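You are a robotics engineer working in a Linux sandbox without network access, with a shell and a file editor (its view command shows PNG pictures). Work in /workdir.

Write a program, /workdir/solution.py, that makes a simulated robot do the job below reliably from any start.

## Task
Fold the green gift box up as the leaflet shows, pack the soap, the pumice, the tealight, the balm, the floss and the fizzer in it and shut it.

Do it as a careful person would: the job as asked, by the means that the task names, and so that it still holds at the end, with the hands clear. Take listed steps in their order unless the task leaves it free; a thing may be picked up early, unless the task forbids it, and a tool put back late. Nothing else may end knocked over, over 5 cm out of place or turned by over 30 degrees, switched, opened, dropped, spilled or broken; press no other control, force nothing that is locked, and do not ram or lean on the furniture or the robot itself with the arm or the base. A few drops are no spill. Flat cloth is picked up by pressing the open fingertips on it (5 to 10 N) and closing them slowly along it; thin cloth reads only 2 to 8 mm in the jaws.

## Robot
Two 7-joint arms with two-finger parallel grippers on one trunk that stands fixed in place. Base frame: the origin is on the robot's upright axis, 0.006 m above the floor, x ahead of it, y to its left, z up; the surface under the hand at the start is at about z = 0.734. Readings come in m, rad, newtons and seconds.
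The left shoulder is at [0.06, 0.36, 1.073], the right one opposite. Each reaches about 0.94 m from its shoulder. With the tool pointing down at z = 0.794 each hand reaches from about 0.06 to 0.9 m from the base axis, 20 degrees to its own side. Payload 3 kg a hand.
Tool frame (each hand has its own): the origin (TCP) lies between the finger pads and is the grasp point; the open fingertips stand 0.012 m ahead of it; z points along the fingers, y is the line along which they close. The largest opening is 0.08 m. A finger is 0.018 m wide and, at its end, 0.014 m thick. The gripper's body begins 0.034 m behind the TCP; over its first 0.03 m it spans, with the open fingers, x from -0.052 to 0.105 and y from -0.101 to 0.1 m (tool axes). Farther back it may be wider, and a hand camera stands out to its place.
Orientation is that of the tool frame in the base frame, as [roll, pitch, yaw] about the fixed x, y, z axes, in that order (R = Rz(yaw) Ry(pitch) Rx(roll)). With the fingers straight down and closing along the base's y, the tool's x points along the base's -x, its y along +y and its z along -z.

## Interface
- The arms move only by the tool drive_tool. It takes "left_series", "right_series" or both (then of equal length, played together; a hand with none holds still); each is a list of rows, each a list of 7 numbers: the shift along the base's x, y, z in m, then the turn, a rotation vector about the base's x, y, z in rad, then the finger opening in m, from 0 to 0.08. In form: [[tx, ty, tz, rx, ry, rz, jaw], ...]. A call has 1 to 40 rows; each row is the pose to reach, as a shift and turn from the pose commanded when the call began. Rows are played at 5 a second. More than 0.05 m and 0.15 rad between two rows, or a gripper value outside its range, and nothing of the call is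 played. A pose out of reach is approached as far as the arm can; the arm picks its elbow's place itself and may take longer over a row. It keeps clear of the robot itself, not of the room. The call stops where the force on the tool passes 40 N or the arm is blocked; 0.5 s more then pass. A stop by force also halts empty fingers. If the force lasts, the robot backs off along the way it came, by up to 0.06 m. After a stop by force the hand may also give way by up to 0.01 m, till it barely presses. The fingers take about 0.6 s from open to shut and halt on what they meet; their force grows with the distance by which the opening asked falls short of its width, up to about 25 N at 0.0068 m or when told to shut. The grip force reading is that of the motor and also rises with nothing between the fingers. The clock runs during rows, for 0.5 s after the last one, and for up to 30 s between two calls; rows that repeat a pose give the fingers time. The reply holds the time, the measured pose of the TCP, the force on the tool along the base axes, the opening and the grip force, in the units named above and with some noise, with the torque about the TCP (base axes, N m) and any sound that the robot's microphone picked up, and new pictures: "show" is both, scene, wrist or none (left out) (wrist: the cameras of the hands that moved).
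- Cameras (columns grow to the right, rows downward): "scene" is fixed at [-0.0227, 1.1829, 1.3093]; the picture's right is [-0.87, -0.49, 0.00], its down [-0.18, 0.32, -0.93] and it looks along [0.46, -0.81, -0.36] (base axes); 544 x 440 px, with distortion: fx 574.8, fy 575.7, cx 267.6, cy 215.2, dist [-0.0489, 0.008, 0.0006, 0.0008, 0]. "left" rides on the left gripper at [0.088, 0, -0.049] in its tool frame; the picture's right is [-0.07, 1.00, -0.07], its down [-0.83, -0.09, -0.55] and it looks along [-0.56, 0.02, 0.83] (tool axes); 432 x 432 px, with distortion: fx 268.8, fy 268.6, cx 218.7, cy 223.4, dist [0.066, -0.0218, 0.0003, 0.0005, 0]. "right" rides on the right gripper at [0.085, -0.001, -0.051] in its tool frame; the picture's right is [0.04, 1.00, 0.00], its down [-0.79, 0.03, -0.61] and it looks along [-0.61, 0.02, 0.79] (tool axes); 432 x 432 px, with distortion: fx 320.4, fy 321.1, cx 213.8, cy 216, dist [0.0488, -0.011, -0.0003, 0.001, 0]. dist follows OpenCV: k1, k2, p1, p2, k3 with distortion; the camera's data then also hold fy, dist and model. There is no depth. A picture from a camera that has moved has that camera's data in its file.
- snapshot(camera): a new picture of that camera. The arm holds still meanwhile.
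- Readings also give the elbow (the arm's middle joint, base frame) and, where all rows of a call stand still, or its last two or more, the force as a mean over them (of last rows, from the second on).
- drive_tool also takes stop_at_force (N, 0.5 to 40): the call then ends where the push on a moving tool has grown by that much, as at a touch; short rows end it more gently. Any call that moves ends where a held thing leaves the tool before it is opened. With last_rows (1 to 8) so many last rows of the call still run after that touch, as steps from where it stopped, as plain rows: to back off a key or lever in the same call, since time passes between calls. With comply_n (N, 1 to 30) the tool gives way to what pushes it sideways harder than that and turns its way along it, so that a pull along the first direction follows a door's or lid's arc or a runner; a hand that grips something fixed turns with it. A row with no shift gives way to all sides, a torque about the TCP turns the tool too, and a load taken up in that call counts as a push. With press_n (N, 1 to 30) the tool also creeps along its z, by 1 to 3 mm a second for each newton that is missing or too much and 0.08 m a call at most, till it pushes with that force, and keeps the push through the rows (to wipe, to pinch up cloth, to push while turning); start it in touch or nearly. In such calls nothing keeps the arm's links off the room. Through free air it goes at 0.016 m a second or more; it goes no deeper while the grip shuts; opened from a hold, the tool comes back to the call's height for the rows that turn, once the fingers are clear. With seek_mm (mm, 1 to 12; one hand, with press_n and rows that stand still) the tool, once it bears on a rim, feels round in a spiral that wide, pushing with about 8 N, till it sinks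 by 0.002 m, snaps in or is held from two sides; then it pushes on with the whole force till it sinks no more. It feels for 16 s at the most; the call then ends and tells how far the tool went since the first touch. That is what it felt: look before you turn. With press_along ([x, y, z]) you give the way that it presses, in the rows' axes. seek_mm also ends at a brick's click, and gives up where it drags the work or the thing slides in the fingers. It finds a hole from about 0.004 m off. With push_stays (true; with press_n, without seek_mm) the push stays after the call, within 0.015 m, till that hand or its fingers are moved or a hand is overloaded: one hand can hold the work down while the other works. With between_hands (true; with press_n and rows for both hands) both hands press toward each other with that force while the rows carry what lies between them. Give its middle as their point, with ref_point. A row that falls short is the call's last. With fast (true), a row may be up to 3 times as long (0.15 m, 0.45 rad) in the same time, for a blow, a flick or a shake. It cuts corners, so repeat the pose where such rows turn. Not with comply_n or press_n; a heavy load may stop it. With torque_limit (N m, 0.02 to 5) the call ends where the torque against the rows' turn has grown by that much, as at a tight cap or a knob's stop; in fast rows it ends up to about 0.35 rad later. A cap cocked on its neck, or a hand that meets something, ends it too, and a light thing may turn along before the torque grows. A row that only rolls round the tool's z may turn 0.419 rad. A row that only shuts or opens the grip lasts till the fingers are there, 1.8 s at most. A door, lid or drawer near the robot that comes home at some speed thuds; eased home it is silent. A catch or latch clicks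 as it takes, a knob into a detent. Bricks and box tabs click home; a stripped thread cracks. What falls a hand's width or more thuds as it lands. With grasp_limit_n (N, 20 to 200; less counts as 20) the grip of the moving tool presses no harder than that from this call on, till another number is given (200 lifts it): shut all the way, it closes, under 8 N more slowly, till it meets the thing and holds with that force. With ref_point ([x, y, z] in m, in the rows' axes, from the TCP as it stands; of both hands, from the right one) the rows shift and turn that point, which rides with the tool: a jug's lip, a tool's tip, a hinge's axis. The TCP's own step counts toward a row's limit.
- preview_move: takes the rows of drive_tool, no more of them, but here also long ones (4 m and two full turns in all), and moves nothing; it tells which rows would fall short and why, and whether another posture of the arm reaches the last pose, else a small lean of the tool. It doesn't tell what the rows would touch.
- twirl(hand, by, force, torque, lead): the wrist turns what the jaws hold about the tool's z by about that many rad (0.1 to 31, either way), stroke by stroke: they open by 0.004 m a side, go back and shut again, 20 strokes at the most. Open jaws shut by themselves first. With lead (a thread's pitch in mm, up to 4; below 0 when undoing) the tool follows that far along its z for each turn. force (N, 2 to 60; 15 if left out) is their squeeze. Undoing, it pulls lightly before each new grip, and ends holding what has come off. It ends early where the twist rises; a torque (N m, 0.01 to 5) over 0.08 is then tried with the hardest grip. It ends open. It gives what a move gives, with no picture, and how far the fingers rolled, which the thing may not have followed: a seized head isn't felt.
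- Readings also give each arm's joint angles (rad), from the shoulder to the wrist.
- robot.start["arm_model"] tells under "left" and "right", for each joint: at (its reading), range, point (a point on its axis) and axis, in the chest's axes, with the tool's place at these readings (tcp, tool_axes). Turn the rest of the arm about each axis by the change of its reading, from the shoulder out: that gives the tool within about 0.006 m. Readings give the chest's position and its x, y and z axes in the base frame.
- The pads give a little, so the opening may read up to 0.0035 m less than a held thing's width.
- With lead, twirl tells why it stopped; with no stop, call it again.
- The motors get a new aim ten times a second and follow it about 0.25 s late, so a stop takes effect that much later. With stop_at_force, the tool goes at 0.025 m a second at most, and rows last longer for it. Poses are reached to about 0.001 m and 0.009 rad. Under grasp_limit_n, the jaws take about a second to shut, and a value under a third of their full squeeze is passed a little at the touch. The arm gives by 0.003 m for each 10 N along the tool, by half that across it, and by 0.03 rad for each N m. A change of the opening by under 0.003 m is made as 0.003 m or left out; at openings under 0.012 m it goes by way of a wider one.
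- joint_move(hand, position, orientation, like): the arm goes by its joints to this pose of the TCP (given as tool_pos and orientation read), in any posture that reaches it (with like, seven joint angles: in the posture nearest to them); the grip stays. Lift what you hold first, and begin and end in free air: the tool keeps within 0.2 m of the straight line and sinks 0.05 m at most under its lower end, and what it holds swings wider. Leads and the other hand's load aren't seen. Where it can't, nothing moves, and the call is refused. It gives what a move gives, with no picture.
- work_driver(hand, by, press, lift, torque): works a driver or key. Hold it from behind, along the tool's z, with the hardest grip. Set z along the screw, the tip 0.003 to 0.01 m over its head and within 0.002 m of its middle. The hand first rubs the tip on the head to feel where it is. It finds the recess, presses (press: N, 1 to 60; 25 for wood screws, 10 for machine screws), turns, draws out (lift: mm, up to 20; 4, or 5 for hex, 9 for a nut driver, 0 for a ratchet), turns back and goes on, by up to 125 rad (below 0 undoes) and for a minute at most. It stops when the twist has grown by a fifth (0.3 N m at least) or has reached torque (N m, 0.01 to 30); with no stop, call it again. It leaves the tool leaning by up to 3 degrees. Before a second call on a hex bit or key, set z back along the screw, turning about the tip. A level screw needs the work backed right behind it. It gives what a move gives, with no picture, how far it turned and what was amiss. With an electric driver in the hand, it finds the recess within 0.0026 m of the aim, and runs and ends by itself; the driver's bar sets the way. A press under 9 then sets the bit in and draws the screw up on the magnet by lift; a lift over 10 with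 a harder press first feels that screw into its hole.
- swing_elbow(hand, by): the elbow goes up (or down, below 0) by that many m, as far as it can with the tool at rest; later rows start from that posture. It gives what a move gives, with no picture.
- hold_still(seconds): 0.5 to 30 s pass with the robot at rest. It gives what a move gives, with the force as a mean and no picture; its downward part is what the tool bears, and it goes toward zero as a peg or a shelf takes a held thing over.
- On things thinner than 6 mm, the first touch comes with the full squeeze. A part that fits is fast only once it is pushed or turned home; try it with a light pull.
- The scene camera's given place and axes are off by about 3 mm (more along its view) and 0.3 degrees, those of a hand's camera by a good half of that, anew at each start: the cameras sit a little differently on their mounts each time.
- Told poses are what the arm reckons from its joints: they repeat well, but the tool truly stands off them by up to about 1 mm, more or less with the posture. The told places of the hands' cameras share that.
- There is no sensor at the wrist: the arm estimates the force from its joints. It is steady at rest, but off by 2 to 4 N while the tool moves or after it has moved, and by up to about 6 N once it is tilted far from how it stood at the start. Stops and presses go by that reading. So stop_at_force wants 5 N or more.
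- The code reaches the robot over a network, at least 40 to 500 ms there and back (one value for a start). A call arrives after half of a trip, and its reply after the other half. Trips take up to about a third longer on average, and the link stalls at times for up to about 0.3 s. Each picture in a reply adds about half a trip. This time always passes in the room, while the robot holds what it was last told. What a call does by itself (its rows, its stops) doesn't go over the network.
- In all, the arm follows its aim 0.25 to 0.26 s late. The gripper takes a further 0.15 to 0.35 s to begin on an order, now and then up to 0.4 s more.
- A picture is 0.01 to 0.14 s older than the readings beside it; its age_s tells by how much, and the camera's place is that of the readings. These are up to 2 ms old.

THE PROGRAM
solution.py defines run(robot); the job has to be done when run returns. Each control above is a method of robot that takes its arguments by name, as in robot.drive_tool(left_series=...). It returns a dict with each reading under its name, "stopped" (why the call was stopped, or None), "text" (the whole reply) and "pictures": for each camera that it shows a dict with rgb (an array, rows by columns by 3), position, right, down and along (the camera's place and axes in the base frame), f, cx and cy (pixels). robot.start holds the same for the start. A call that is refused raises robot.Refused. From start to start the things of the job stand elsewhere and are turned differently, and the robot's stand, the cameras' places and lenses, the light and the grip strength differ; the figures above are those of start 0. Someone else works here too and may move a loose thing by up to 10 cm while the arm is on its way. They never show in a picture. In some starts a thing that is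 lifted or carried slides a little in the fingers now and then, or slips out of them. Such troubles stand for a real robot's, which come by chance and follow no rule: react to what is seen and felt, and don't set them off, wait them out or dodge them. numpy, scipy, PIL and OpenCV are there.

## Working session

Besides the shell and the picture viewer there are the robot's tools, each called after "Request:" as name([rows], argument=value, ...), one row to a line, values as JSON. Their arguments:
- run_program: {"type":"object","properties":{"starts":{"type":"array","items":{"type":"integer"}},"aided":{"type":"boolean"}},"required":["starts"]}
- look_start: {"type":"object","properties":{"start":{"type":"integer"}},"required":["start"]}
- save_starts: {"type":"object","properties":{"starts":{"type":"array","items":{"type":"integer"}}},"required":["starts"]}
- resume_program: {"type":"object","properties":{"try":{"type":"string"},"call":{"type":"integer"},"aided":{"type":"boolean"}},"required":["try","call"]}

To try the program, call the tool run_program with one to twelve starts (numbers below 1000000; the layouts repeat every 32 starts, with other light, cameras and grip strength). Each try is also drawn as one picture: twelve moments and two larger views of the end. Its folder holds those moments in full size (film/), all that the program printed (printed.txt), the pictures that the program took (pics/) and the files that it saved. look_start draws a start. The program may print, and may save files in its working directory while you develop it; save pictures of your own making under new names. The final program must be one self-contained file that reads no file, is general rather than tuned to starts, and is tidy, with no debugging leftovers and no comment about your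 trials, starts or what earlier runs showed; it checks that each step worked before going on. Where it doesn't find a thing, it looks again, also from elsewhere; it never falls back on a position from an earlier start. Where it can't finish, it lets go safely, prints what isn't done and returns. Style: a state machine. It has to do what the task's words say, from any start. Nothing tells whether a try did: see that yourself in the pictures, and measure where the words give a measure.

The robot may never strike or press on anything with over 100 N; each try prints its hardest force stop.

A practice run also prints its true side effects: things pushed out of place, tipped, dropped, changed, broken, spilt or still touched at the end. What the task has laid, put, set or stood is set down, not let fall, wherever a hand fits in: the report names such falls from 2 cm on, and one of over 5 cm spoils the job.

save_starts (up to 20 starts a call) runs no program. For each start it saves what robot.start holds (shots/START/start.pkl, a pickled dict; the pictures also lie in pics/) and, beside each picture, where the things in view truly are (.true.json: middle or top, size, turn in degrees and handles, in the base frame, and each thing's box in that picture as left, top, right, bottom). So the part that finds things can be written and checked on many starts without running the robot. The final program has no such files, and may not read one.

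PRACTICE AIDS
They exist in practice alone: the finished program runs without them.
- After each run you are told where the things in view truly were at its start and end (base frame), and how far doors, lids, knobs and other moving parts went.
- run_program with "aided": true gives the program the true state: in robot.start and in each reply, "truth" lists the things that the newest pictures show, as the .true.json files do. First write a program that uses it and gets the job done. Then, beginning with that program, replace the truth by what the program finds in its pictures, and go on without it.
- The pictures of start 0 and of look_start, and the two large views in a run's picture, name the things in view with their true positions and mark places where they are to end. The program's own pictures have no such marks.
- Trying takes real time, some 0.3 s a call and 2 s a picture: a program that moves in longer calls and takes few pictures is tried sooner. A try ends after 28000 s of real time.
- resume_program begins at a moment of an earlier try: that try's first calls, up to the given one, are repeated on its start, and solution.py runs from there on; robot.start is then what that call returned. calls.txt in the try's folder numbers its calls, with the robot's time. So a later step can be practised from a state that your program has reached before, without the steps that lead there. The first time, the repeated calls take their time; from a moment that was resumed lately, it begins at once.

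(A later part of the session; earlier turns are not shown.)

Request:
run_program(starts=[96,103,106,129,163,197,232,267], aided=true)

```text
start 96: the program ran to its end; ended at 965 s after 451 calls; force stops 0; side effects: none; picture: runs/075_start96/film.png
truly, at the start (base frame, m): green gift box middle [0.605, 0.095, 0.735], turned -109.0 degrees; soap middle [0.555, -0.177, 0.743], turned 102.0 degrees; green gift box inside top [0.607, 0.094, 0.736], turned -109.0 degrees; pumice middle [0.74, -0.125, 0.743], turned -120.0 degrees; tealight middle [0.703, 0.295, 0.741], turned -69.0 degrees; balm middle [0.511, 0.454, 0.742], turned -104.0 degrees; floss middle [0.556, 0.314, 0.742], turned -124.0 degrees; fizzer middle [0.517, -0.046, 0.743], turned -58.0 degrees; green gift box right back ear middle [0.648, -0.036, 0.735], turned to 0.0 degrees (shut 90.0, open 0.0); green gift box right lid wing middle [0.728, -0.053, 0.735], turned to 0.0 degrees (shut 90.0, open 0.0); green gift box right side middle [0.57, -0.01, 0.735], turned to 0.0 degrees (shut 90.0, open 0.0); green gift box back wall middle [0.684, 0.068, 0.735], turned to -0.0 degrees (shut 90.0, open 0.0); green gift box lid middle [0.758, 0.043, 0.735], turned to -0.0 degrees (shut 90.0, open 0.0); green gift box right front ear middle [0.49, 0.017, 0.735], turned to 0.0 degrees (shut 90.0, open 0.0); green gift box left front ear middle [0.561, 0.226, 0.735], turned to 0.0 degrees (shut 90.0, open 0.0); green gift box lid flap middle [0.828, 0.019, 0.735], turned to 0.0 degrees (shut 90.0, open 0.0)
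truly, at the end (base frame, m): green gift box middle [0.567, 0.006, 0.735], turned -84.0 degrees; green gift box inside top [0.569, 0.006, 0.736], turned -84.0 degrees; green gift box right lid wing middle [0.58, -0.081, 0.76], turned to 86.9 degrees (shut 90.0, open 0.0); green gift box left lid wing middle [0.563, 0.094, 0.76], turned to 87.5 degrees (shut 90.0, open 0.0); green gift box right side middle [0.576, -0.085, 0.754], turned to 89.4 degrees (shut 90.0, open 0.0); green gift box left side middle [0.558, 0.097, 0.754], turned to 91.5 degrees (shut 90.0, open 0.0); green gift box lid middle [0.574, 0.007, 0.774], turned to 92.6 degrees (shut 90.0, open 0.0); green gift box back wall middle [0.632, 0.012, 0.754], turned to 86.5 degrees (shut 90.0, open 0.0); green gift box wall top middle [0.506, 0.0, 0.773], turned to 93.2 degrees (shut 90.0, open 0.0); green gift box lid flap middle [0.514, 0.001, 0.76], turned to 86.3 degrees (shut 90.0, open 0.0); green gift box inner wall middle [0.51, 0.0, 0.754], turned to 85.7 degrees (shut 90.0, open 0.0); green gift box front wall middle [0.503, 0.0, 0.754], turned to 89.2 degrees (shut 90.0, open 0.0)
truly, parts that move: green gift box right back ear turns from 90 (shut) to 0 (open) degrees: 0 at the start, -61.4 to 153.8 on the way, 89.2 at the end; green gift box right lid wing turns from 90 (shut) to 0 (open) degrees: 0 at the start, -0.5 to 103.4 on the way, 86.9 at the end; green gift box right side turns from 90 (shut) to 0 (open) degrees: 0 at the start, 0 to 155 on the way, 89.4 at the end; green gift box back wall turns from 90 (shut) to 0 (open) degrees: -0 at the start, -0.1 to 90.7 on the way, 86.5 at the end; green gift box lid turns from 90 (shut) to 0 (open) degrees: -0 at the start, -0.3 to 92.6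 on the way, 92.6 at the end; green gift box right front ear turns from 90 (shut) to 0 (open) degrees: 0 at the start, -61.5 to 161.3 on the way, 89.5 at the end; green gift box left front ear turns from 90 (shut) to 0 (open) degrees: 0 at the start, -64.2 to 159.8 on the way, 89.5 at the end; green gift box lid flap turns from 90 (shut) to 0 (open) degrees: 0 at the start, -8.6 to 105.2 on the way, 86.3 at the end

start 103: the program ran to its end; ended at 1173 s after 502 calls; force stops 1, the hardest at 57 N; side effects: none; picture: runs/075_start103/film.png
truly, at the start (base frame, m): green gift box middle [0.568, 0.012, 0.743], turned -111.0 degrees; soap middle [0.749, 0.186, 0.751], turned 145.0 degrees; green gift box inside top [0.57, 0.011, 0.745], turned -111.0 degrees; pumice middle [0.395, 0.244, 0.751], turned 177.0 degrees; tealight middle [0.528, -0.158, 0.75], turned 146.0 degrees; balm middle [0.608, -0.187, 0.751], turned -88.0 degrees; floss middle [0.455, -0.206, 0.75], turned -57.0 degrees; fizzer middle [0.449, 0.308, 0.752], turned 121.0 degrees; green gift box left front ear middle [0.528, 0.145, 0.743], turned to 0.0 degrees (shut 90.0, open 0.0); green gift box left side middle [0.607, 0.116, 0.743], turned to 0.0 degrees (shut 90.0, open 0.0); green gift box right side middle [0.529, -0.092, 0.743], turned to 0.0 degrees (shut 90.0, open 0.0); green gift box right back ear middle [0.606, -0.12, 0.743], turned to 0.0 degrees (shut 90.0, open 0.0); green gift box left back ear middle [0.684, 0.086, 0.743], turned to 0.0 degrees (shut 90.0, open 0.0); green gift box right front ear middle [0.45, -0.062, 0.743], turned to 0.0 degrees (shut 90.0, open 0.0); green gift box right lid wing middle [0.686, -0.14, 0.743], turned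 to 0.0 degrees (shut 90.0, open 0.0); green gift box back wall middle [0.646, -0.017, 0.743], turned to -0.0 degrees (shut 90.0, open 0.0)
truly, at the end (base frame, m): green gift box middle [0.521, 0.097, 0.743], turned -36.0 degrees; soap middle [0.506, 0.079, 0.754], turned -127.0 degrees; green gift box inside top [0.522, 0.098, 0.745], turned -36.0 degrees; pumice middle [0.471, 0.115, 0.754], turned -63.0 degrees; tealight middle [0.586, 0.084, 0.753], turned 107.0 degrees; balm middle [0.508, 0.144, 0.754], turned -97.0 degrees; floss middle [0.554, 0.047, 0.753], turned -85.0 degrees; fizzer middle [0.549, 0.118, 0.755], turned 163.0 degrees; green gift box lid flap middle [0.626, 0.239, 0.858], turned to 53.1 degrees (shut 90.0, open 0.0); green gift box left lid wing middle [0.523, 0.26, 0.81], turned to 56.0 degrees (shut 90.0, open 0.0); green gift box lid middle [0.604, 0.209, 0.8], turned to 27.4 degrees (shut 90.0, open 0.0); green gift box wall top middle [0.485, 0.048, 0.781], turned to 92.9 degrees (shut 90.0, open 0.0); green gift box right side middle [0.595, 0.042, 0.763], turned to 89.3 degrees (shut 90.0, open 0.0); green gift box left back ear middle [0.5, 0.187, 0.762], turned to 91.2 degrees (shut 90.0, open 0.0); green gift box inner wall middle [0.487, 0.051, 0.762], turned to 86.0 degrees (shut 90.0, open 0.0); green gift box front wall middle [0.483, 0.045, 0.763], turned to 89.2 degrees (shut 90.0, open 0.0)
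truly, parts that move: green gift box left front ear turns from 90 (shut) to 0 (open) degrees: 0 at the start, -70.2 to 164.6 on the way, 89.5 at the end; green gift box left side turns from 90 (shut) to 0 (open) degrees: 0 at the start, -0.1 to 157.8 on the way, 89.3 at the end; green gift box right side turns from 90 (shut) to 0 (open) degrees: 0 at the start, -0.1 to 154.9 on the way, 89.3 at the end; green gift box right back ear turns from 90 (shut) to 0 (open) degrees: 0 at the start, -61.1 to 161.7 on the way, 90.5 at the end; green gift box left back ear turns from 90 (shut) to 0 (open) degrees: 0 at the start, -70.2 to 163.2 on the way, 91.2 at the end; green gift box right front ear turns from 90 (shut) to 0 (open) degrees: 0 at the start, -61.1 to 164.1 on the way, 89.5 at the end; green gift box right lid wing turns from 90 (shut) to 0 (open) degrees: 0 at the start, 0 to 103 on the way, 56.3 at the end; green gift box back wall turns from 90 (shut) to 0 (open) degrees: -0 at the start, -0.1 to 19.8 on the way, 15.1 at the end

start 106: the program ran to its end; ended at 813 s after 382 calls; force stops 0; side effects: none; picture: runs/075_start106/film.png
truly, at the start (base frame, m): green gift box middle [0.567, -0.193, 0.733], turned -52.0 degrees; soap middle [0.657, 0.117, 0.74], turned -72.0 degrees; green gift box inside top [0.568, -0.192, 0.734], turned -52.0 degrees; pumice middle [0.558, -0.563, 0.741], turned -51.0 degrees; tealight middle [0.502, -0.403, 0.739], turned 83.0 degrees; balm middle [0.556, 0.187, 0.741], turned 161.0 degrees; floss middle [0.548, 0.062, 0.74], turned 121.0 degrees; fizzer middle [0.638, -0.414, 0.741], turned 123.0 degrees; green gift box left lid wing middle [0.635, -0.013, 0.733], turned to 0.0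 degrees (shut 90.0, open 0.0); green gift box left back ear middle [0.565, -0.055, 0.733], turned to 0.0 degrees (shut 90.0, open 0.0); green gift box lid middle [0.695, -0.095, 0.733], turned to -0.0 degrees (shut 90.0, open 0.0); green gift box lid flap middle [0.753, -0.05, 0.733], turned to 0.0 degrees (shut 90.0, open 0.0); green gift box back wall middle [0.633, -0.142, 0.733], turned to -0.0 degrees (shut 90.0, open 0.0); green gift box left side middle [0.499, -0.105, 0.733], turned to 0.0 degrees (shut 90.0, open 0.0); green gift box right lid wing middle [0.758, -0.173, 0.733], turned to 0.0 degrees (shut 90.0, open 0.0); green gift box inner wall middle [0.466, -0.271, 0.733], turned to 0.0 degrees (shut 90.0, open 0.0)
truly, at the end (base frame, m): green gift box middle [0.519, -0.004, 0.733], turned -92.0 degrees; green gift box inside top [0.521, -0.005, 0.734], turned -92.0 degrees; green gift box left lid wing middle [0.527, 0.083, 0.757], turned to 87.5 degrees (shut 90.0, open 0.0); green gift box right lid wing middle [0.52, -0.092, 0.757], turned to 86.7 degrees (shut 90.0, open 0.0); green gift box left side middle [0.522, 0.087, 0.752], turned to 91.4 degrees (shut 90.0, open 0.0); green gift box right side middle [0.516, -0.096, 0.752], turned to 88.9 degrees (shut 90.0, open 0.0); green gift box lid middle [0.526, -0.005, 0.771], turned to 93.0 degrees (shut 90.0, open 0.0); green gift box back wall middle [0.584, -0.007, 0.752], turned to 86.6 degrees (shut 90.0, open 0.0); green gift box wall top middle [0.458, -0.002, 0.771], turned to 90.8 degrees (shut 90.0, open 0.0); green gift box lid flap middle [0.466, -0.002, 0.757], turned to 86.0 degrees (shut 90.0, open 0.0); green gift box inner wall middle [0.462, -0.002, 0.752], turned to 88.1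 degrees (shut 90.0, open 0.0); green gift box front wall middle [0.455, -0.002, 0.752], turned to 89.2 degrees (shut 90.0, open 0.0); leaflet middle [0.962, -0.242, 0.864], turned -94.0 degrees
truly, parts that move: green gift box left lid wing turns from 90 (shut) to 0 (open) degrees: 0 at the start, -0.4 to 103.2 on the way, 87.5 at the end; green gift box left back ear turns from 90 (shut) to 0 (open) degrees: 0 at the start, -62.3 to 154.2 on the way, 89.3 at the end; green gift box lid turns from 90 (shut) to 0 (open) degrees: -0 at the start, -1 to 93 on the way, 93 at the end; green gift box lid flap turns from 90 (shut) to 0 (open) degrees: 0 at the start, -9 to 106.1 on the way, 86 at the end; green gift box back wall turns from 90 (shut) to 0 (open) degrees: -0 at the start, -0.1 to 90.7 on the way, 86.6 at the end; green gift box left side turns from 90 (shut) to 0 (open) degrees: 0 at the start, 0 to 155.3 on the way, 91.4 at the end; green gift box right lid wing turns from 90 (shut) to 0 (open) degrees: 0 at the start, -0.4 to 103.9 on the way, 86.7 at the end; green gift box inner wall turns from 90 (shut) to 0 (open) degrees: 0 at the start, 0 to 109.1 on the way, 88.1 at the end

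start 129: the program ran to its end; ended at 813 s after 405 calls; force stops 0; side effects: none; picture: runs/075_start129/film.png
truly, at the start (base frame, m): green gift box middle [0.574, -0.001, 0.743], turned -83.0 degrees; soap middle [0.67, 0.163, 0.751], turned -133.0 degrees; green gift box inside top [0.576, 0.0, 0.744], turned -83.0 degrees; pumice middle [0.626, -0.322, 0.751], turned 113.0 degrees; tealight middle [0.621, -0.195, 0.749], turned 68.0 degrees; balm middle [0.742, -0.274, 0.75], turned 90.0 degrees; floss middle [0.504, 0.227, 0.749], turned 124.0 degrees; fizzer middle [0.616, 0.24, 0.751], turned 102.0 degrees; green gift box right front ear middle [0.505, -0.121, 0.743], turned to 0.0 degrees (shut 90.0, open 0.0); green gift box right side middle [0.588, -0.11, 0.743], turned to 0.0 degrees (shut 90.0, open 0.0); green gift box left front ear middle [0.477, 0.098, 0.743], turned to 0.0 degrees (shut 90.0, open 0.0); green gift box left side middle [0.561, 0.109, 0.743], turned to 0.0 degrees (shut 90.0, open 0.0); green gift box right back ear middle [0.67, -0.1, 0.743], turned to 0.0 degrees (shut 90.0, open 0.0); green gift box left back ear middle [0.642, 0.119, 0.743], turned to 0.0 degrees (shut 90.0, open 0.0); green gift box front wall middle [0.492, -0.011, 0.743], turned to -0.0 degrees (shut 90.0, open 0.0); green gift box wall top middle [0.47, -0.014, 0.743], turned to -0.0 degrees (shut 90.0, open 0.0)
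truly, at the end (base frame, m): green gift box inside top [0.572, 0.008, 0.744], turned -83.0 degrees; green gift box right lid wing middle [0.585, -0.079, 0.768], turned to 86.9 degrees (shut 90.0, open 0.0); green gift box left lid wing middle [0.565, 0.096, 0.768], turned to 87.5 degrees (shut 90.0, open 0.0); green gift box right side middle [0.581, -0.083, 0.762], turned to 89.3 degrees (shut 90.0, open 0.0); green gift box left side middle [0.56, 0.099, 0.762], turned to 91.4 degrees (shut 90.0, open 0.0); green gift box lid middle [0.578, 0.009, 0.782], turned to 92.6 degrees (shut 90.0, open 0.0); green gift box back wall middle [0.635, 0.016, 0.762], turned to 86.5 degrees (shut 90.0, open 0.0); green gift box wall top middle [0.51, 0.001, 0.781], turned to 91.8 degrees (shut 90.0, open 0.0); green gift box lid flap middle [0.518, 0.002, 0.768], turned to 86.3 degrees (shut 90.0, open 0.0); green gift box inner wall middle [0.514, 0.002, 0.762], turned to 87.1 degrees (shut 90.0, open 0.0); green gift box front wall middle [0.507, 0.001, 0.762], turned to 89.2 degrees (shut 90.0, open 0.0)
truly, parts that move: green gift box right front ear turns from 90 (shut) to 0 (open) degrees: 0 at the start, -59 to 159.9 on the way, 89.5 at the end; green gift box right side turns from 90 (shut) to 0 (open) degrees: 0 at the start, 0 to 154.3 on the way, 89.3 at the end; green gift box left front ear turns from 90 (shut) to 0 (open) degrees: 0 at the start, -63.8 to 159.7 on the way, 89.5 at the end; green gift box left side turns from 90 (shut) to 0 (open) degrees: 0 at the start, 0 to 155.8 on the way, 91.4 at the end; green gift box right back ear turns from 90 (shut) to 0 (open) degrees: 0 at the start, -59 to 155.8 on the way, 89.2 at the end; green gift box left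 back ear turns from 90 (shut) to 0 (open) degrees: 0 at the start, -63.8 to 156.4 on the way, 89.3 at the end; green gift box front wall turns from 90 (shut) to 0 (open) degrees: -0 at the start, -0 to 91.5 on the way, 89.2 at the end; green gift box wall top turns from 90 (shut) to 0 (open) degrees: -0 at the start, -0 to 98.9 on the way, 91.8 at the end

start 163: the program ran to its end; ended at 1096 s after 472 calls; force stops 0; side effects: none; picture: runs/075_start163/film.png
truly, at the start (base frame, m): green gift box middle [0.565, -0.283, 0.735], turned -59.0 degrees; soap middle [0.558, 0.149, 0.743], turned -38.0 degrees; green gift box inside top [0.566, -0.282, 0.736], turned -59.0 degrees; pumice middle [0.611, -0.499, 0.743], turned 141.0 degrees; tealight middle [0.808, 0.041, 0.741], turned -122.0 degrees; balm middle [0.662, -0.003, 0.743], turned -149.0 degrees; floss middle [0.464, -0.456, 0.741], turned -175.0 degrees; fizzer middle [0.534, -0.483, 0.743], turned 73.0 degrees; green gift box left lid wing middle [0.652, -0.112, 0.735], turned to 0.0 degrees (shut 90.0, open 0.0); green gift box right front ear middle [0.551, -0.421, 0.735], turned to 0.0 degrees (shut 90.0, open 0.0); green gift box inner wall middle [0.456, -0.35, 0.735], turned to 0.0 degrees (shut 90.0, open 0.0); green gift box wall top middle [0.475, -0.338, 0.735], turned to -0.0 degrees (shut 90.0, open 0.0); green gift box front wall middle [0.494, -0.327, 0.735], turned to -0.0 degrees (shut 90.0, open 0.0); green gift box left back ear middle [0.578, -0.146, 0.735], turned to 0.0 degrees (shut 90.0, open 0.0); green gift box right side middle [0.623, -0.378, 0.735], turned to 0.0 degrees (shut 90.0, open 0.0); green gift box lid flap middle [0.765, -0.161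, 0.735], turned to 0.0 degrees (shut 90.0, open 0.0)
truly, at the end (base frame, m): green gift box inside top [0.546, -0.009, 0.736], turned -96.0 degrees; green gift box right lid wing middle [0.54, -0.097, 0.76], turned to 86.8 degrees (shut 90.0, open 0.0); green gift box left lid wing middle [0.558, 0.077, 0.76], turned to 87.5 degrees (shut 90.0, open 0.0); green gift box right side middle [0.535, -0.1, 0.754], turned to 89.2 degrees (shut 90.0, open 0.0); green gift box left side middle [0.554, 0.081, 0.754], turned to 91.4 degrees (shut 90.0, open 0.0); green gift box lid middle [0.552, -0.01, 0.774], turned to 92.6 degrees (shut 90.0, open 0.0); green gift box back wall middle [0.609, -0.016, 0.754], turned to 86.5 degrees (shut 90.0, open 0.0); green gift box wall top middle [0.484, -0.003, 0.773], turned to 92.4 degrees (shut 90.0, open 0.0); green gift box lid flap middle [0.492, -0.004, 0.76], turned to 86.3 degrees (shut 90.0, open 0.0); green gift box inner wall middle [0.487, -0.003, 0.754], turned to 86.5 degrees (shut 90.0, open 0.0); green gift box front wall middle [0.48, -0.003, 0.754], turned to 89.2 degrees (shut 90.0, open 0.0); leaflet middle [1.0, -0.252, 0.866], turned -97.0 degrees
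truly, parts that move: green gift box left lid wing turns from 90 (shut) to 0 (open) degrees: 0 at the start, 0 to 103.4 on the way, 87.5 at the end; green gift box right front ear turns from 90 (shut) to 0 (open) degrees: 0 at the start, -61.2 to 158.5 on the way, 89.5 at the end; green gift box inner wall turns from 90 (shut) to 0 (open) degrees: 0 at the start, 0 to 109.3 on the way, 86.5 at the end; green gift box wall top turns from 90 (shut) to 0 (open) degrees: -0 at the start, -0 to 98.4 on the way, 92.4 at the end; green gift box front wall turns from 90 (shut) to 0 (open) degrees: -0 at the start, -0 to 91.5 on the way, 89.2 at the end; green gift box left back ear turns from 90 (shut) to 0 (open) degrees: 0 at the start, -56.2 to 161.8 on the way, 89.3 at the end; green gift box right side turns from 90 (shut) to 0 (open) degrees: 0 at the start, 0 to 155 on the way, 89.2 at the end; green gift box lid flap turns from 90 (shut) to 0 (open) degrees: 0 at the start, -9.7 to 106.9 on the way, 86.3 at the end

start 197: the program ran to its end; ended at 856 s after 396 calls; force stops 0; side effects: none; picture: runs/075_start197/film.png
truly, at the start (base frame, m): green gift box middle [0.622, -0.068, 0.739], turned -78.0 degrees; soap middle [0.692, -0.247, 0.746], turned 173.0 degrees; green gift box inside top [0.624, -0.068, 0.741], turned -78.0 degrees; pumice middle [0.862, -0.164, 0.747], turned 114.0 degrees; tealight middle [0.762, 0.386, 0.746], turned 106.0 degrees; balm middle [0.839, -0.248, 0.747], turned 28.0 degrees; floss middle [0.671, 0.264, 0.747], turned 128.0 degrees; fizzer middle [0.791, 0.193, 0.748], turned -176.0 degrees; green gift box right front ear middle [0.563, -0.194, 0.739], turned to 0.0 degrees (shut 90.0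, open 0.0); green gift box right side middle [0.646, -0.176, 0.739], turned to 0.0 degrees (shut 90.0, open 0.0); green gift box inner wall middle [0.497, -0.096, 0.739], turned to -0.0 degrees (shut 90.0, open 0.0); green gift box wall top middle [0.519, -0.091, 0.739], turned to -0.0 degrees (shut 90.0, open 0.0); green gift box front wall middle [0.541, -0.086, 0.739], turned to -0.0 degrees (shut 90.0, open 0.0); green gift box right back ear middle [0.726, -0.158, 0.739], turned to 0.0 degrees (shut 90.0, open 0.0); green gift box left front ear middle [0.516, 0.022, 0.739], turned to 0.0 degrees (shut 90.0, open 0.0); green gift box left side middle [0.598, 0.04, 0.739], turned to 0.0 degrees (shut 90.0, open 0.0)
truly, at the end (base frame, m): green gift box inside top [0.587, 0.003, 0.741], turned -86.0 degrees; green gift box right lid wing middle [0.596, -0.084, 0.765], turned to 86.7 degrees (shut 90.0, open 0.0); green gift box left lid wing middle [0.584, 0.091, 0.764], turned to 87.2 degrees (shut 90.0, open 0.0); green gift box right side middle [0.591, -0.089, 0.759], turned to 89.0 degrees (shut 90.0, open 0.0); green gift box left side middle [0.58, 0.094, 0.759], turned to 90.6 degrees (shut 90.0, open 0.0); green gift box lid middle [0.593, 0.003, 0.778], turned to 92.6 degrees (shut 90.0, open 0.0); green gift box back wall middle [0.651, 0.007, 0.759], turned to 86.5 degrees (shut 90.0, open 0.0); green gift box wall top middle [0.525, -0.001, 0.777], turned to 91.0 degrees (shut 90.0, open 0.0); green gift box lid flap middle [0.533, 0.0, 0.765], turned to 86.3 degrees (shut 90.0, open 0.0); green gift box inner wall middle [0.528, -0.001, 0.759], turned to 87.9 degrees (shut 90.0, open 0.0); green gift box front wall middle [0.521, -0.001, 0.759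], turned to 89.2 degrees (shut 90.0, open 0.0)
truly, parts that move: green gift box right front ear turns from 90 (shut) to 0 (open) degrees: 0 at the start, -58.9 to 160.7 on the way, 89.5 at the end; green gift box right side turns from 90 (shut) to 0 (open) degrees: 0 at the start, 0 to 154.3 on the way, 89 at the end; green gift box inner wall turns from 90 (shut) to 0 (open) degrees: -0 at the start, -0 to 108.7 on the way, 87.9 at the end; green gift box wall top turns from 90 (shut) to 0 (open) degrees: -0 at the start, -0 to 98.2 on the way, 91 at the end; green gift box front wall turns from 90 (shut) to 0 (open) degrees: -0 at the start, -0 to 91.5 on the way, 89.2 at the end; green gift box right back ear turns from 90 (shut) to 0 (open) degrees: 0 at the start, -58.9 to 154.7 on the way, 89.2 at the end; green gift box left front ear turns from 90 (shut) to 0 (open) degrees: 0 at the start, -62.6 to 159.3 on the way, 89.5 at the end; green gift box left side turns from 90 (shut) to 0 (open) degrees: 0 at the start, 0 to 155.4 on the way, 90.6 at the end

start 232: the program ran to its end; ended at 878 s after 420 calls; force stops 0; side effects: none; picture: runs/075_start232/film.png
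truly, at the start (base frame, m): green gift box middle [0.599, -0.145, 0.742], turned -67.0 degrees; soap middle [0.765, -0.338, 0.751], turned 108.0 degrees; green gift box inside top [0.601, -0.145, 0.744], turned -67.0 degrees; pumice middle [0.682, -0.324, 0.75], turned 88.0 degrees; tealight middle [0.842, 0.001, 0.749], turned -4.0 degrees; balm middle [0.623, 0.154, 0.75], turned 162.0 degrees; floss middle [0.533, -0.411, 0.749], turned -66.0 degrees; fizzer middle [0.544, 0.057, 0.751], turned 165.0 degrees; green gift box right front ear middle [0.565, -0.28, 0.742], turned to 0.0 degrees (shut 90.0, open 0.0); green gift box left back ear middle [0.632, -0.012, 0.742], turned to 0.0 degrees (shut 90.0, open 0.0); green gift box left side middle [0.556, -0.043, 0.742], turned to 0.0 degrees (shut 90.0, open 0.0); green gift box left lid wing middle [0.711, 0.011, 0.742], turned to 0.0 degrees (shut 90.0, open 0.0); green gift box right side middle [0.642, -0.247, 0.742], turned to 0.0 degrees (shut 90.0, open 0.0); green gift box left front ear middle [0.479, -0.077, 0.742], turned to 0.0 degrees (shut 90.0, open 0.0); green gift box inner wall middle [0.482, -0.195, 0.742], turned to 0.0 degrees (shut 90.0, open 0.0); green gift box wall top middle [0.502, -0.187, 0.742], turned to -0.0 degrees (shut 90.0, open 0.0)
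truly, at the end (base frame, m): green gift box middle [0.571, -0.006, 0.742], turned -94.0 degrees; green gift box inside top [0.572, -0.006, 0.744], turned -94.0 degrees; green gift box right lid wing middle [0.569, -0.094, 0.767], turned to 86.7 degrees (shut 90.0, open 0.0); green gift box left lid wing middle [0.581, 0.081, 0.767], turned to 87.3 degrees (shut 90.0, open 0.0); green gift box right side middle [0.564, -0.098, 0.761], turned to 89.0 degrees (shut 90.0, open 0.0); green gift box left side middle [0.577, 0.085, 0.761], turned to 90.7 degrees (shut 90.0, open 0.0); green gift box lid middle [0.578, -0.006, 0.781], turned to 92.6 degrees (shut 90.0, open 0.0); green gift box back wall middle [0.636, -0.01, 0.761], turned to 86.5 degrees (shut 90.0, open 0.0); green gift box wall top middle [0.51, -0.002, 0.78], turned to 89.4 degrees (shut 90.0, open 0.0); green gift box lid flap middle [0.518, -0.002, 0.767], turned to 86.2 degrees (shut 90.0, open 0.0); green gift box inner wall middle [0.513, -0.002, 0.762], turned to 89.7 degrees (shut 90.0, open 0.0); green gift box front wall middle [0.506, -0.002, 0.761], turned to 89.2 degrees (shut 90.0, open 0.0)
truly, parts that move: green gift box right front ear turns from 90 (shut) to 0 (open) degrees: 0 at the start, -60.4 to 160.6 on the way, 89.5 at the end; green gift box left back ear turns from 90 (shut) to 0 (open) degrees: 0 at the start, -67.3 to 155.6 on the way, 89.3 at the end; green gift box left side turns from 90 (shut) to 0 (open) degrees: 0 at the start, 0 to 156.9 on the way, 90.7 at the end; green gift box left lid wing turns from 90 (shut) to 0 (open) degrees: 0 at the start, -0.2 to 102.9 on the way, 87.3 at the end; green gift box right side turns from 90 (shut) to 0 (open) degrees: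 0 at the start, 0 to 154.7 on the way, 89 at the end; green gift box left front ear turns from 90 (shut) to 0 (open) degrees: 0 at the start, -67.4 to 157.8 on the way, 89.5 at the end; green gift box inner wall turns from 90 (shut) to 0 (open) degrees: 0 at the start, 0 to 109.6 on the way, 89.7 at the end; green gift box wall top turns from 90 (shut) to 0 (open) degrees: -0 at the start, -0 to 98 on the way, 89.4 at the end

start 267: the program ran to its end; ended at 922 s after 422 calls; force stops 0; side effects: none; picture: runs/075_start267/film.png
truly, at the start (base frame, m): green gift box middle [0.627, 0.002, 0.748], turned -174.0 degrees; soap middle [0.673, 0.228, 0.756], turned 77.0 degrees; green gift box inside top [0.627, 0.0, 0.75], turned -174.0 degrees; pumice middle [0.608, -0.335, 0.756], turned -113.0 degrees; tealight middle [0.509, 0.273, 0.756], turned 127.0 degrees; balm middle [0.458, 0.15, 0.755], turned 116.0 degrees; floss middle [0.497, -0.197, 0.756], turned -106.0 degrees; fizzer middle [0.807, -0.286, 0.756], turned 113.0 degrees; green gift box lid flap middle [0.653, -0.231, 0.748], turned to 0.0 degrees (shut 90.0, open 0.0); green gift box right front ear middle [0.508, 0.073, 0.748], turned to 0.0 degrees (shut 90.0, open 0.0); green gift box inner wall middle [0.613, 0.129, 0.748], turned to 0.0 degrees (shut 90.0, open 0.0); green gift box wall top middle [0.615, 0.107, 0.748], turned to -0.0 degrees (shut 90.0, open 0.0); green gift box right lid wing middle [0.545, -0.172, 0.748], turned to 0.0 degrees (shut 90.0, open 0.0); green gift box front wall middle [0.618, 0.085, 0.748], turned to -0.0 degrees (shut 90.0, open 0.0); green gift box lid middle [0.645, -0.158, 0.748], turned to -0.0 degrees (shut 90.0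, open 0.0); green gift box right side middle [0.517, -0.01, 0.748], turned to 0.0 degrees (shut 90.0, open 0.0)
truly, at the end (base frame, m): green gift box middle [0.538, 0.005, 0.748], turned -85.0 degrees; green gift box inside top [0.539, 0.005, 0.75], turned -85.0 degrees; green gift box right lid wing middle [0.55, -0.082, 0.772], turned to 86.8 degrees (shut 90.0, open 0.0); green gift box left lid wing middle [0.534, 0.093, 0.772], turned to 87.3 degrees (shut 90.0, open 0.0); green gift box right side middle [0.546, -0.087, 0.768], turned to 89.1 degrees (shut 90.0, open 0.0); green gift box left side middle [0.529, 0.096, 0.768], turned to 90.8 degrees (shut 90.0, open 0.0); green gift box lid middle [0.545, 0.006, 0.786], turned to 93.6 degrees (shut 90.0, open 0.0); green gift box back wall middle [0.603, 0.011, 0.768], turned to 86.6 degrees (shut 90.0, open 0.0); green gift box wall top middle [0.477, -0.001, 0.786], turned to 91.7 degrees (shut 90.0, open 0.0); green gift box lid flap middle [0.485, 0.0, 0.771], turned to 84.8 degrees (shut 90.0, open 0.0); green gift box inner wall middle [0.48, 0.0, 0.768], turned to 87.9 degrees (shut 90.0, open 0.0); green gift box front wall middle [0.473, -0.001, 0.768], turned to 89.2 degrees (shut 90.0, open 0.0); leaflet middle [1.026, -0.147, 0.88], turned -77.0 degrees
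truly, parts that move: green gift box lid flap turns from 90 (shut) to 0 (open) degrees: 0 at the start, -9.7 to 107.7 on the way, 84.8 at the end; green gift box right front ear turns from 90 (shut) to 0 (open) degrees: 0 at the start, -61.9 to 163.3 on the way, 89.5 at the end; green gift box inner wall turns from 90 (shut) to 0 (open) degrees: 0 at the start, 0 to 109.7 on the way, 87.9 at the end; green gift box wall top turns from 90 (shut) to 0 (open) degrees: -0 at the start, -0 to 98.3 on the way, 91.7 at the end; green gift box right lid wing turns from 90 (shut) to 0 (open) degrees: 0 at the start, -0.4 to 103.2 on the way, 86.8 at the end; green gift box front wall turns from 90 (shut) to 0 (open) degrees: -0 at the start, -0.1 to 91.6 on the way, 89.2 at the end; green gift box lid turns from 90 (shut) to 0 (open) degrees: -0 at the start, -0.5 to 93.6 on the way, 93.6 at the end; green gift box right side turns from 90 (shut) to 0 (open) degrees: 0 at the start, -0.1 to 155.2 on the way, 89.1 at the end
```

```bash
cd /workdir && dev/s 8 | cut -c1-400
```

```text
== 075_start103
> feel_table 19 t20  table 741.9 [0.742, 0.745] 363.0 -85.0 [0.98, 0.91, 0.91, 0.88, 0.85, 0.81]
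 28 [-1 err [ 0.9  0.5 -0.2]][1 err [ 0.2  0.1 -0.3]]37 pumi flos teal balm 85 FEEL_B SLIDE 102 RAISE_-1 114 SLIDE 125 RAISE_1 136 139 SLIDE 151 FOLD_E1 164 SLIDE 175 FOLD_E-1 188 SLIDE 199 ROLL_F-1 click LOCK_F-1(F3,25) 
> fold_front 220 t482  box sup 0.92 err [ 0.7 -0.4] 0.4 at [ 45. 114.] -1 fr 90 to 52/83 in 55 ls 93/92 rs 92/92
 223 SLIDE 234 CREASE1 252 CREASE-1 268 CREASE-1 281 284 soap 301 pumi 
   LEFT 317
pack: stopped in row 13 (left hand): the held thing left the tool
 322 pumi {pumi 0.95 0.3 -0.4  -1 w0 ((0, 1, 2), 0)} 343 teal 362 balm 381 flos 400 fizz 419 425LOWER_-1(F4,29) 
shut_lid: stopped in row 15 (right hand): F at 57 N
 436TUCK_F-1 PRESS_-1 
> check_lid 449 t1040  box sup 0.64 err [1.2 0.4] -0.4 at [-84. 167.] 49 ba 36 li 31/35
 455LOWER_1(F31,3) TUCK_F1 PRESS_1 
> check_lid 472 t1102  box sup 0.69 err [1.2 1. ] -0.5 at [-84. 167.] 48 ba 16 li 35/27
 476LOWER_1(F28,3) TUCK_F1 PRESS_1 
> check_lid 494 t1162  box sup 0.67 err [0.9 0.4] -0.7 at [-83. 167.] 48 ba 14 li 36/27
> shut_lid 498 t1166Could not shut the lid. Not done: shut the box.
end 502 1173 cpu 43
== 075_start106
> feel_table 19 t16  table 731.5 [0.731, 0.734] 417.0 -92.2 [0.99, 0.95, 0.94, 0.93, 0.93, 0.88]
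 30 [-1 err [-0.  -0.3  0.3]][1 err [ 0.5  0.4 -0.6]]39 flos balm soap 76 FEEL_B SLIDE 92 RAISE_-1 104 RAISE_1 115 118 SLIDE 129 FOLD_E1 142 FOLD_E-1 155 SLIDE 166 ROLL_F-1 click LOCK_F-1(F2,27) 189 192 CREASE1 210 CREASE-1 226 CREASE1 239 242 soap 259 pumi 278 teal 297 balm 316 flos 335 fizz 354 360LOWER_-1(F6,29) TUCK_F-1 PRESS_-1 
> check_lid 377 t807  box sup 0.80 err [-0.  -0.7] 0.1 at [  1. 102.] 0 ba 85/87 li 94/93
The box is folded, packed and shut.
end 382 813 cpu 36
== 075_start129
> feel_table 19 t11  table 741.1 [0.741, 0.744] 463.5 -84.0 [0.98, 0.96, 0.91, 0.90, 0.84, 0.78]
 28 [-1 err [-0.2 -0.1  0.5]][1 err [ 0.2  0.4 -1. ]]37 flos fizz teal 
raise_sides: the tealight is not in the grip as it should be
 74 teal soap 100 FEEL_B SLIDE 116 RAISE_-1 128 RAISE_1 139 142 SLIDE 153 FOLD_E1 166 FOLD_E-1 179 SLIDE 190 click ROLL_F-1 LOCK_F-1 212 215 CREASE1 233 CREASE-1 249 CREASE-1 262 265 soap 282 pumi 301 teal 320 balm 339 {balm 0.91 -3.6 0.7  w-1 r9} flos 358 fizz 377 {balm 0.89 -4.6 1.7  w-1 r9} 383LOWER_1(F29,5) TUCK_F1 PRESS_1 
> check_lid 400 t808  box sup 0.80 err [-1.5 -0.3] -0.1 at [  3. 106.] 1 ba 85/86 li 94/93
The box is folded, packed and shut.
end 405 813 cpu 37
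== 075_start163
> feel_table 19 t21  table 733.3 [0.733, 0.736] 433.5 -96.0 [0.99, 0.97, 0.90, 0.90, 0.78, 0.57]
 49 [-1 err [-0.6  0.3  0.6]][1 err [ 0.2 -0.  -0.8]]58 flos fizz soap balm teal 117 FEEL_B SLIDE 134 RAISE_-1 147 RAISE_1 158 161 SLIDE 172 FOLD_E1 185 FOLD_E-1 198 SLIDE 209 ROLL_F-1 click LOCK_F-1 232 235 CREASE1 253 CREASE-1 269 CREASE1 282 285 soap 302 pumi 
pack: the pumice is no longer under the hand
 319 pumi 
   LEFT 337
pack: stopped in row 12 (right hand): the held thing left the tool
 342 pumi {pumi 0.96 -1. 1.5  0 w-0 ((0, 1, 2), 0)} 367 teal 386 balm 405 flos 425 fizz 444 {balm 0.91 -1.3 -4.9  w-1 r7} 450LOWER_-1(F6,28) TUCK_F-1 PRESS_-1 
> check_lid 467 t1088  box sup 0.64 err [-0.2  0.5] 0.1 at [ -3. 111.] 0 ba 95/86 li 85/93
The box is folded, packed and shut.
end 472 1094 cpu 40
== 075_start197
> feel_table 19 t14  table 738.3 [0.738, 0.741] 498.0 -86.8 [0.98, 0.95, 0.89, 0.85, 0.85, 0.76]
 28 [-1 err [ 0.2  0.1 -0.3]][1 err [-0.2  0.1  0. ]]37 soap fizz pumi 73 FEEL_B SLIDE 89 RAISE_-1 101 RAISE_1 112 115 SLIDE 126 FOLD_E1 139 FOLD_E-1 152 SLIDE 163 ROLL_F-1 click LOCK_F-1 184 187 CREASE1 205 CREASE-1 221 CREASE-1 234 237 soap 254 pumi 273 teal 292 balm 311 balm 330 flos 349 fizz 368 374LOWER_1(F25,5) TUCK_F1 PRESS_1 
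> check_lid 391 t850  box sup 0.77 err [ 0.7 -0.5] -0.3 at [ 2. 88.] 1 ba 85/86 li 93/93
The box is folded, packed and shut.
end 396 856 cpu 37
== 075_start232
> feel_table 19 t15  table 741.0 [0.741, 0.744] 460.5 -94.6 [0.98, 0.96, 0.95, 0.88, 0.83, 0.76]
 29 [-1 err [ 0.  -0.1 -0.4]][1 err [-0.1  0.4 -0.1]]38 fizz {fizz 0.44 0.7 -1.7  w0} balm pumi teal 84 FEEL_B SLIDE 100 RAISE_-1 112 RAISE_1 123 126 SLIDE 137 FOLD_E1 150 FOLD_E-1 163 SLIDE 174 ROLL_F-1 click LOCK_F-1 198 201 CREASE1 
> crease_lid 219 t450  box sup 0.76 err [-0.4 -0.9] -0.1 at [ -1. 109.] 1 ba 42 li 2/0 lw -7/0 rw 81/57
 CREASE-1 235 CREASE1 248 251 soap 269 pumi 288 teal 307 balm 326 flos 
   LEFT 342
pack: stopped in row 12 (right hand): the held thing left the tool
 347 flos 373 fizz 392 398LOWER_-1(F5,28) TUCK_F-1 PRESS_-1 
> check_lid 415 t872  box sup 0.80 err [-1.  -0.9] 0.1 at [ -2. 110.] 1 ba 89/86 li 90/93
The box is folded, packed and shut.
end 420 878 cpu 39
== 075_start267
> feel_table 19 t17  table 747.1 [0.747, 0.75] 429.0 -85.8 [0.99, 0.94, 0.93, 0.88, 0.87, 0.81]
 28 [-1 err [ 0.2 -0.3 -0.3]][1 err [-0.1  0.1  0.4]]37 balm flos soap 74 FEEL_B SLIDE 90 SLIDE 101 RAISE_-1 113 RAISE_1 124 127 SLIDE 138 FOLD_E1 151 FOLD_E-1 164 SLIDE 175 ROLL_F-1 click LOCK_F-1 198 201 CREASE1 219 CREASE-1 235 CREASE-1 248 252 soap 270 pumi 289 teal 308 balm 327 flos 348 fizz 
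   LEFT 364
pack: stopped in row 13 (right hand): the held thing left the tool
 369 fizz {fizz 1.00 0.6 0.1  w0 ((0, 1, 2), 0)} 394 400LOWER_1(F30,7) TUCK_F1 PRESS_1 
> check_lid 417 t915  box sup 0.82 err [-0.6 -1.7] 0.3 at [  5. 108.] 1 ba 89/87 li 90/94
The box is folded, packed and shut.
end 422 921 cpu 39
== 075_start96
> feel_table 19 t17  table 733.7 [0.733, 0.736] 454.5 -85.4 [0.97, 0.96, 0.91, 0.90, 0.89, 0.85]
 29 [-1 err [ 0.  -0.5 -0.6]][1 err [-0.2  0.1  0.1]]38 fizz soap pumi 75 FEEL_B SLIDE 91 RAISE_-1 103 RAISE_1 114 117 SLIDE 128 FOLD_E1 141 FOLD_E-1 154 SLIDE 165 click ROLL_F-1 LOCK_F-1 188 191 CREASE1 209 CREASE-1 225 CREASE-1 238 242 soap 
   LEFT 256
pack: stopped in row 21 (right hand): the held thing left the tool
 261 soap {soap 0.97 0.8 0.3  0 w-0 ((0, 1, 2), 0)} 286 soap {soap 0.97 0.4 0.7  0 w-0 ((0, 1, 2), 0)} 307 pumi 326 teal 346 balm 365 flos 
pack: the floss is no longer under the hand
 382 flos 403 fizz 423 429LOWER_1(F25,5) TUCK_F1 PRESS_1 
> check_lid 446 t958  box sup 0.83 err [ 0.7 -1.3] -0.1 at [  4. 113.] 1 ba 86/86 li 93/93
The box is folded, packed and shut.
end 451 964 cpu 41
```

```bash
cd /workdir; wc -l src/*.py; ls dev; ls | tail -50
```

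```text
  227 src/a_geometry.py
  227 src/b_box.py
  168 src/c_things.py
  120 src/d_arms.py
  272 src/e_strokes.py
  111 src/f_handling.py
  473 src/g_job.py
 1598 total
__pycache__
air.py
bak069
col.py
cov.py
d
drops
e88.py
e90.py
ed.py
evb.py
evb2.py
evf.py
evflap.py
evlid.py
evs.py
evs2.py
exp1.py
exp2.py
f
gal.py
geo.py
k1.py
k2.py
k3.py
k4.py
k5.py
k6.py
k7.py
k8.py
k9.py
kin.py
l
lay.py
lay2.py
lay32.py
lib0.py
lib1.py
main.py
man.py
mk
mont.py
o1.py
o2.py
ortho.py
ov.py
p_.py
pics.py
s
shim.py
sim.py
t1.py
t2.py
t3.py
t40.py
use
v1.py
v10.py
v11.py
v2.py
v3.py
v4.py
v5.py
v6.py
v7.py
v8.py
v9.py
vis0.py
dev
pics
runs
shots
solution.py
src
start0
```

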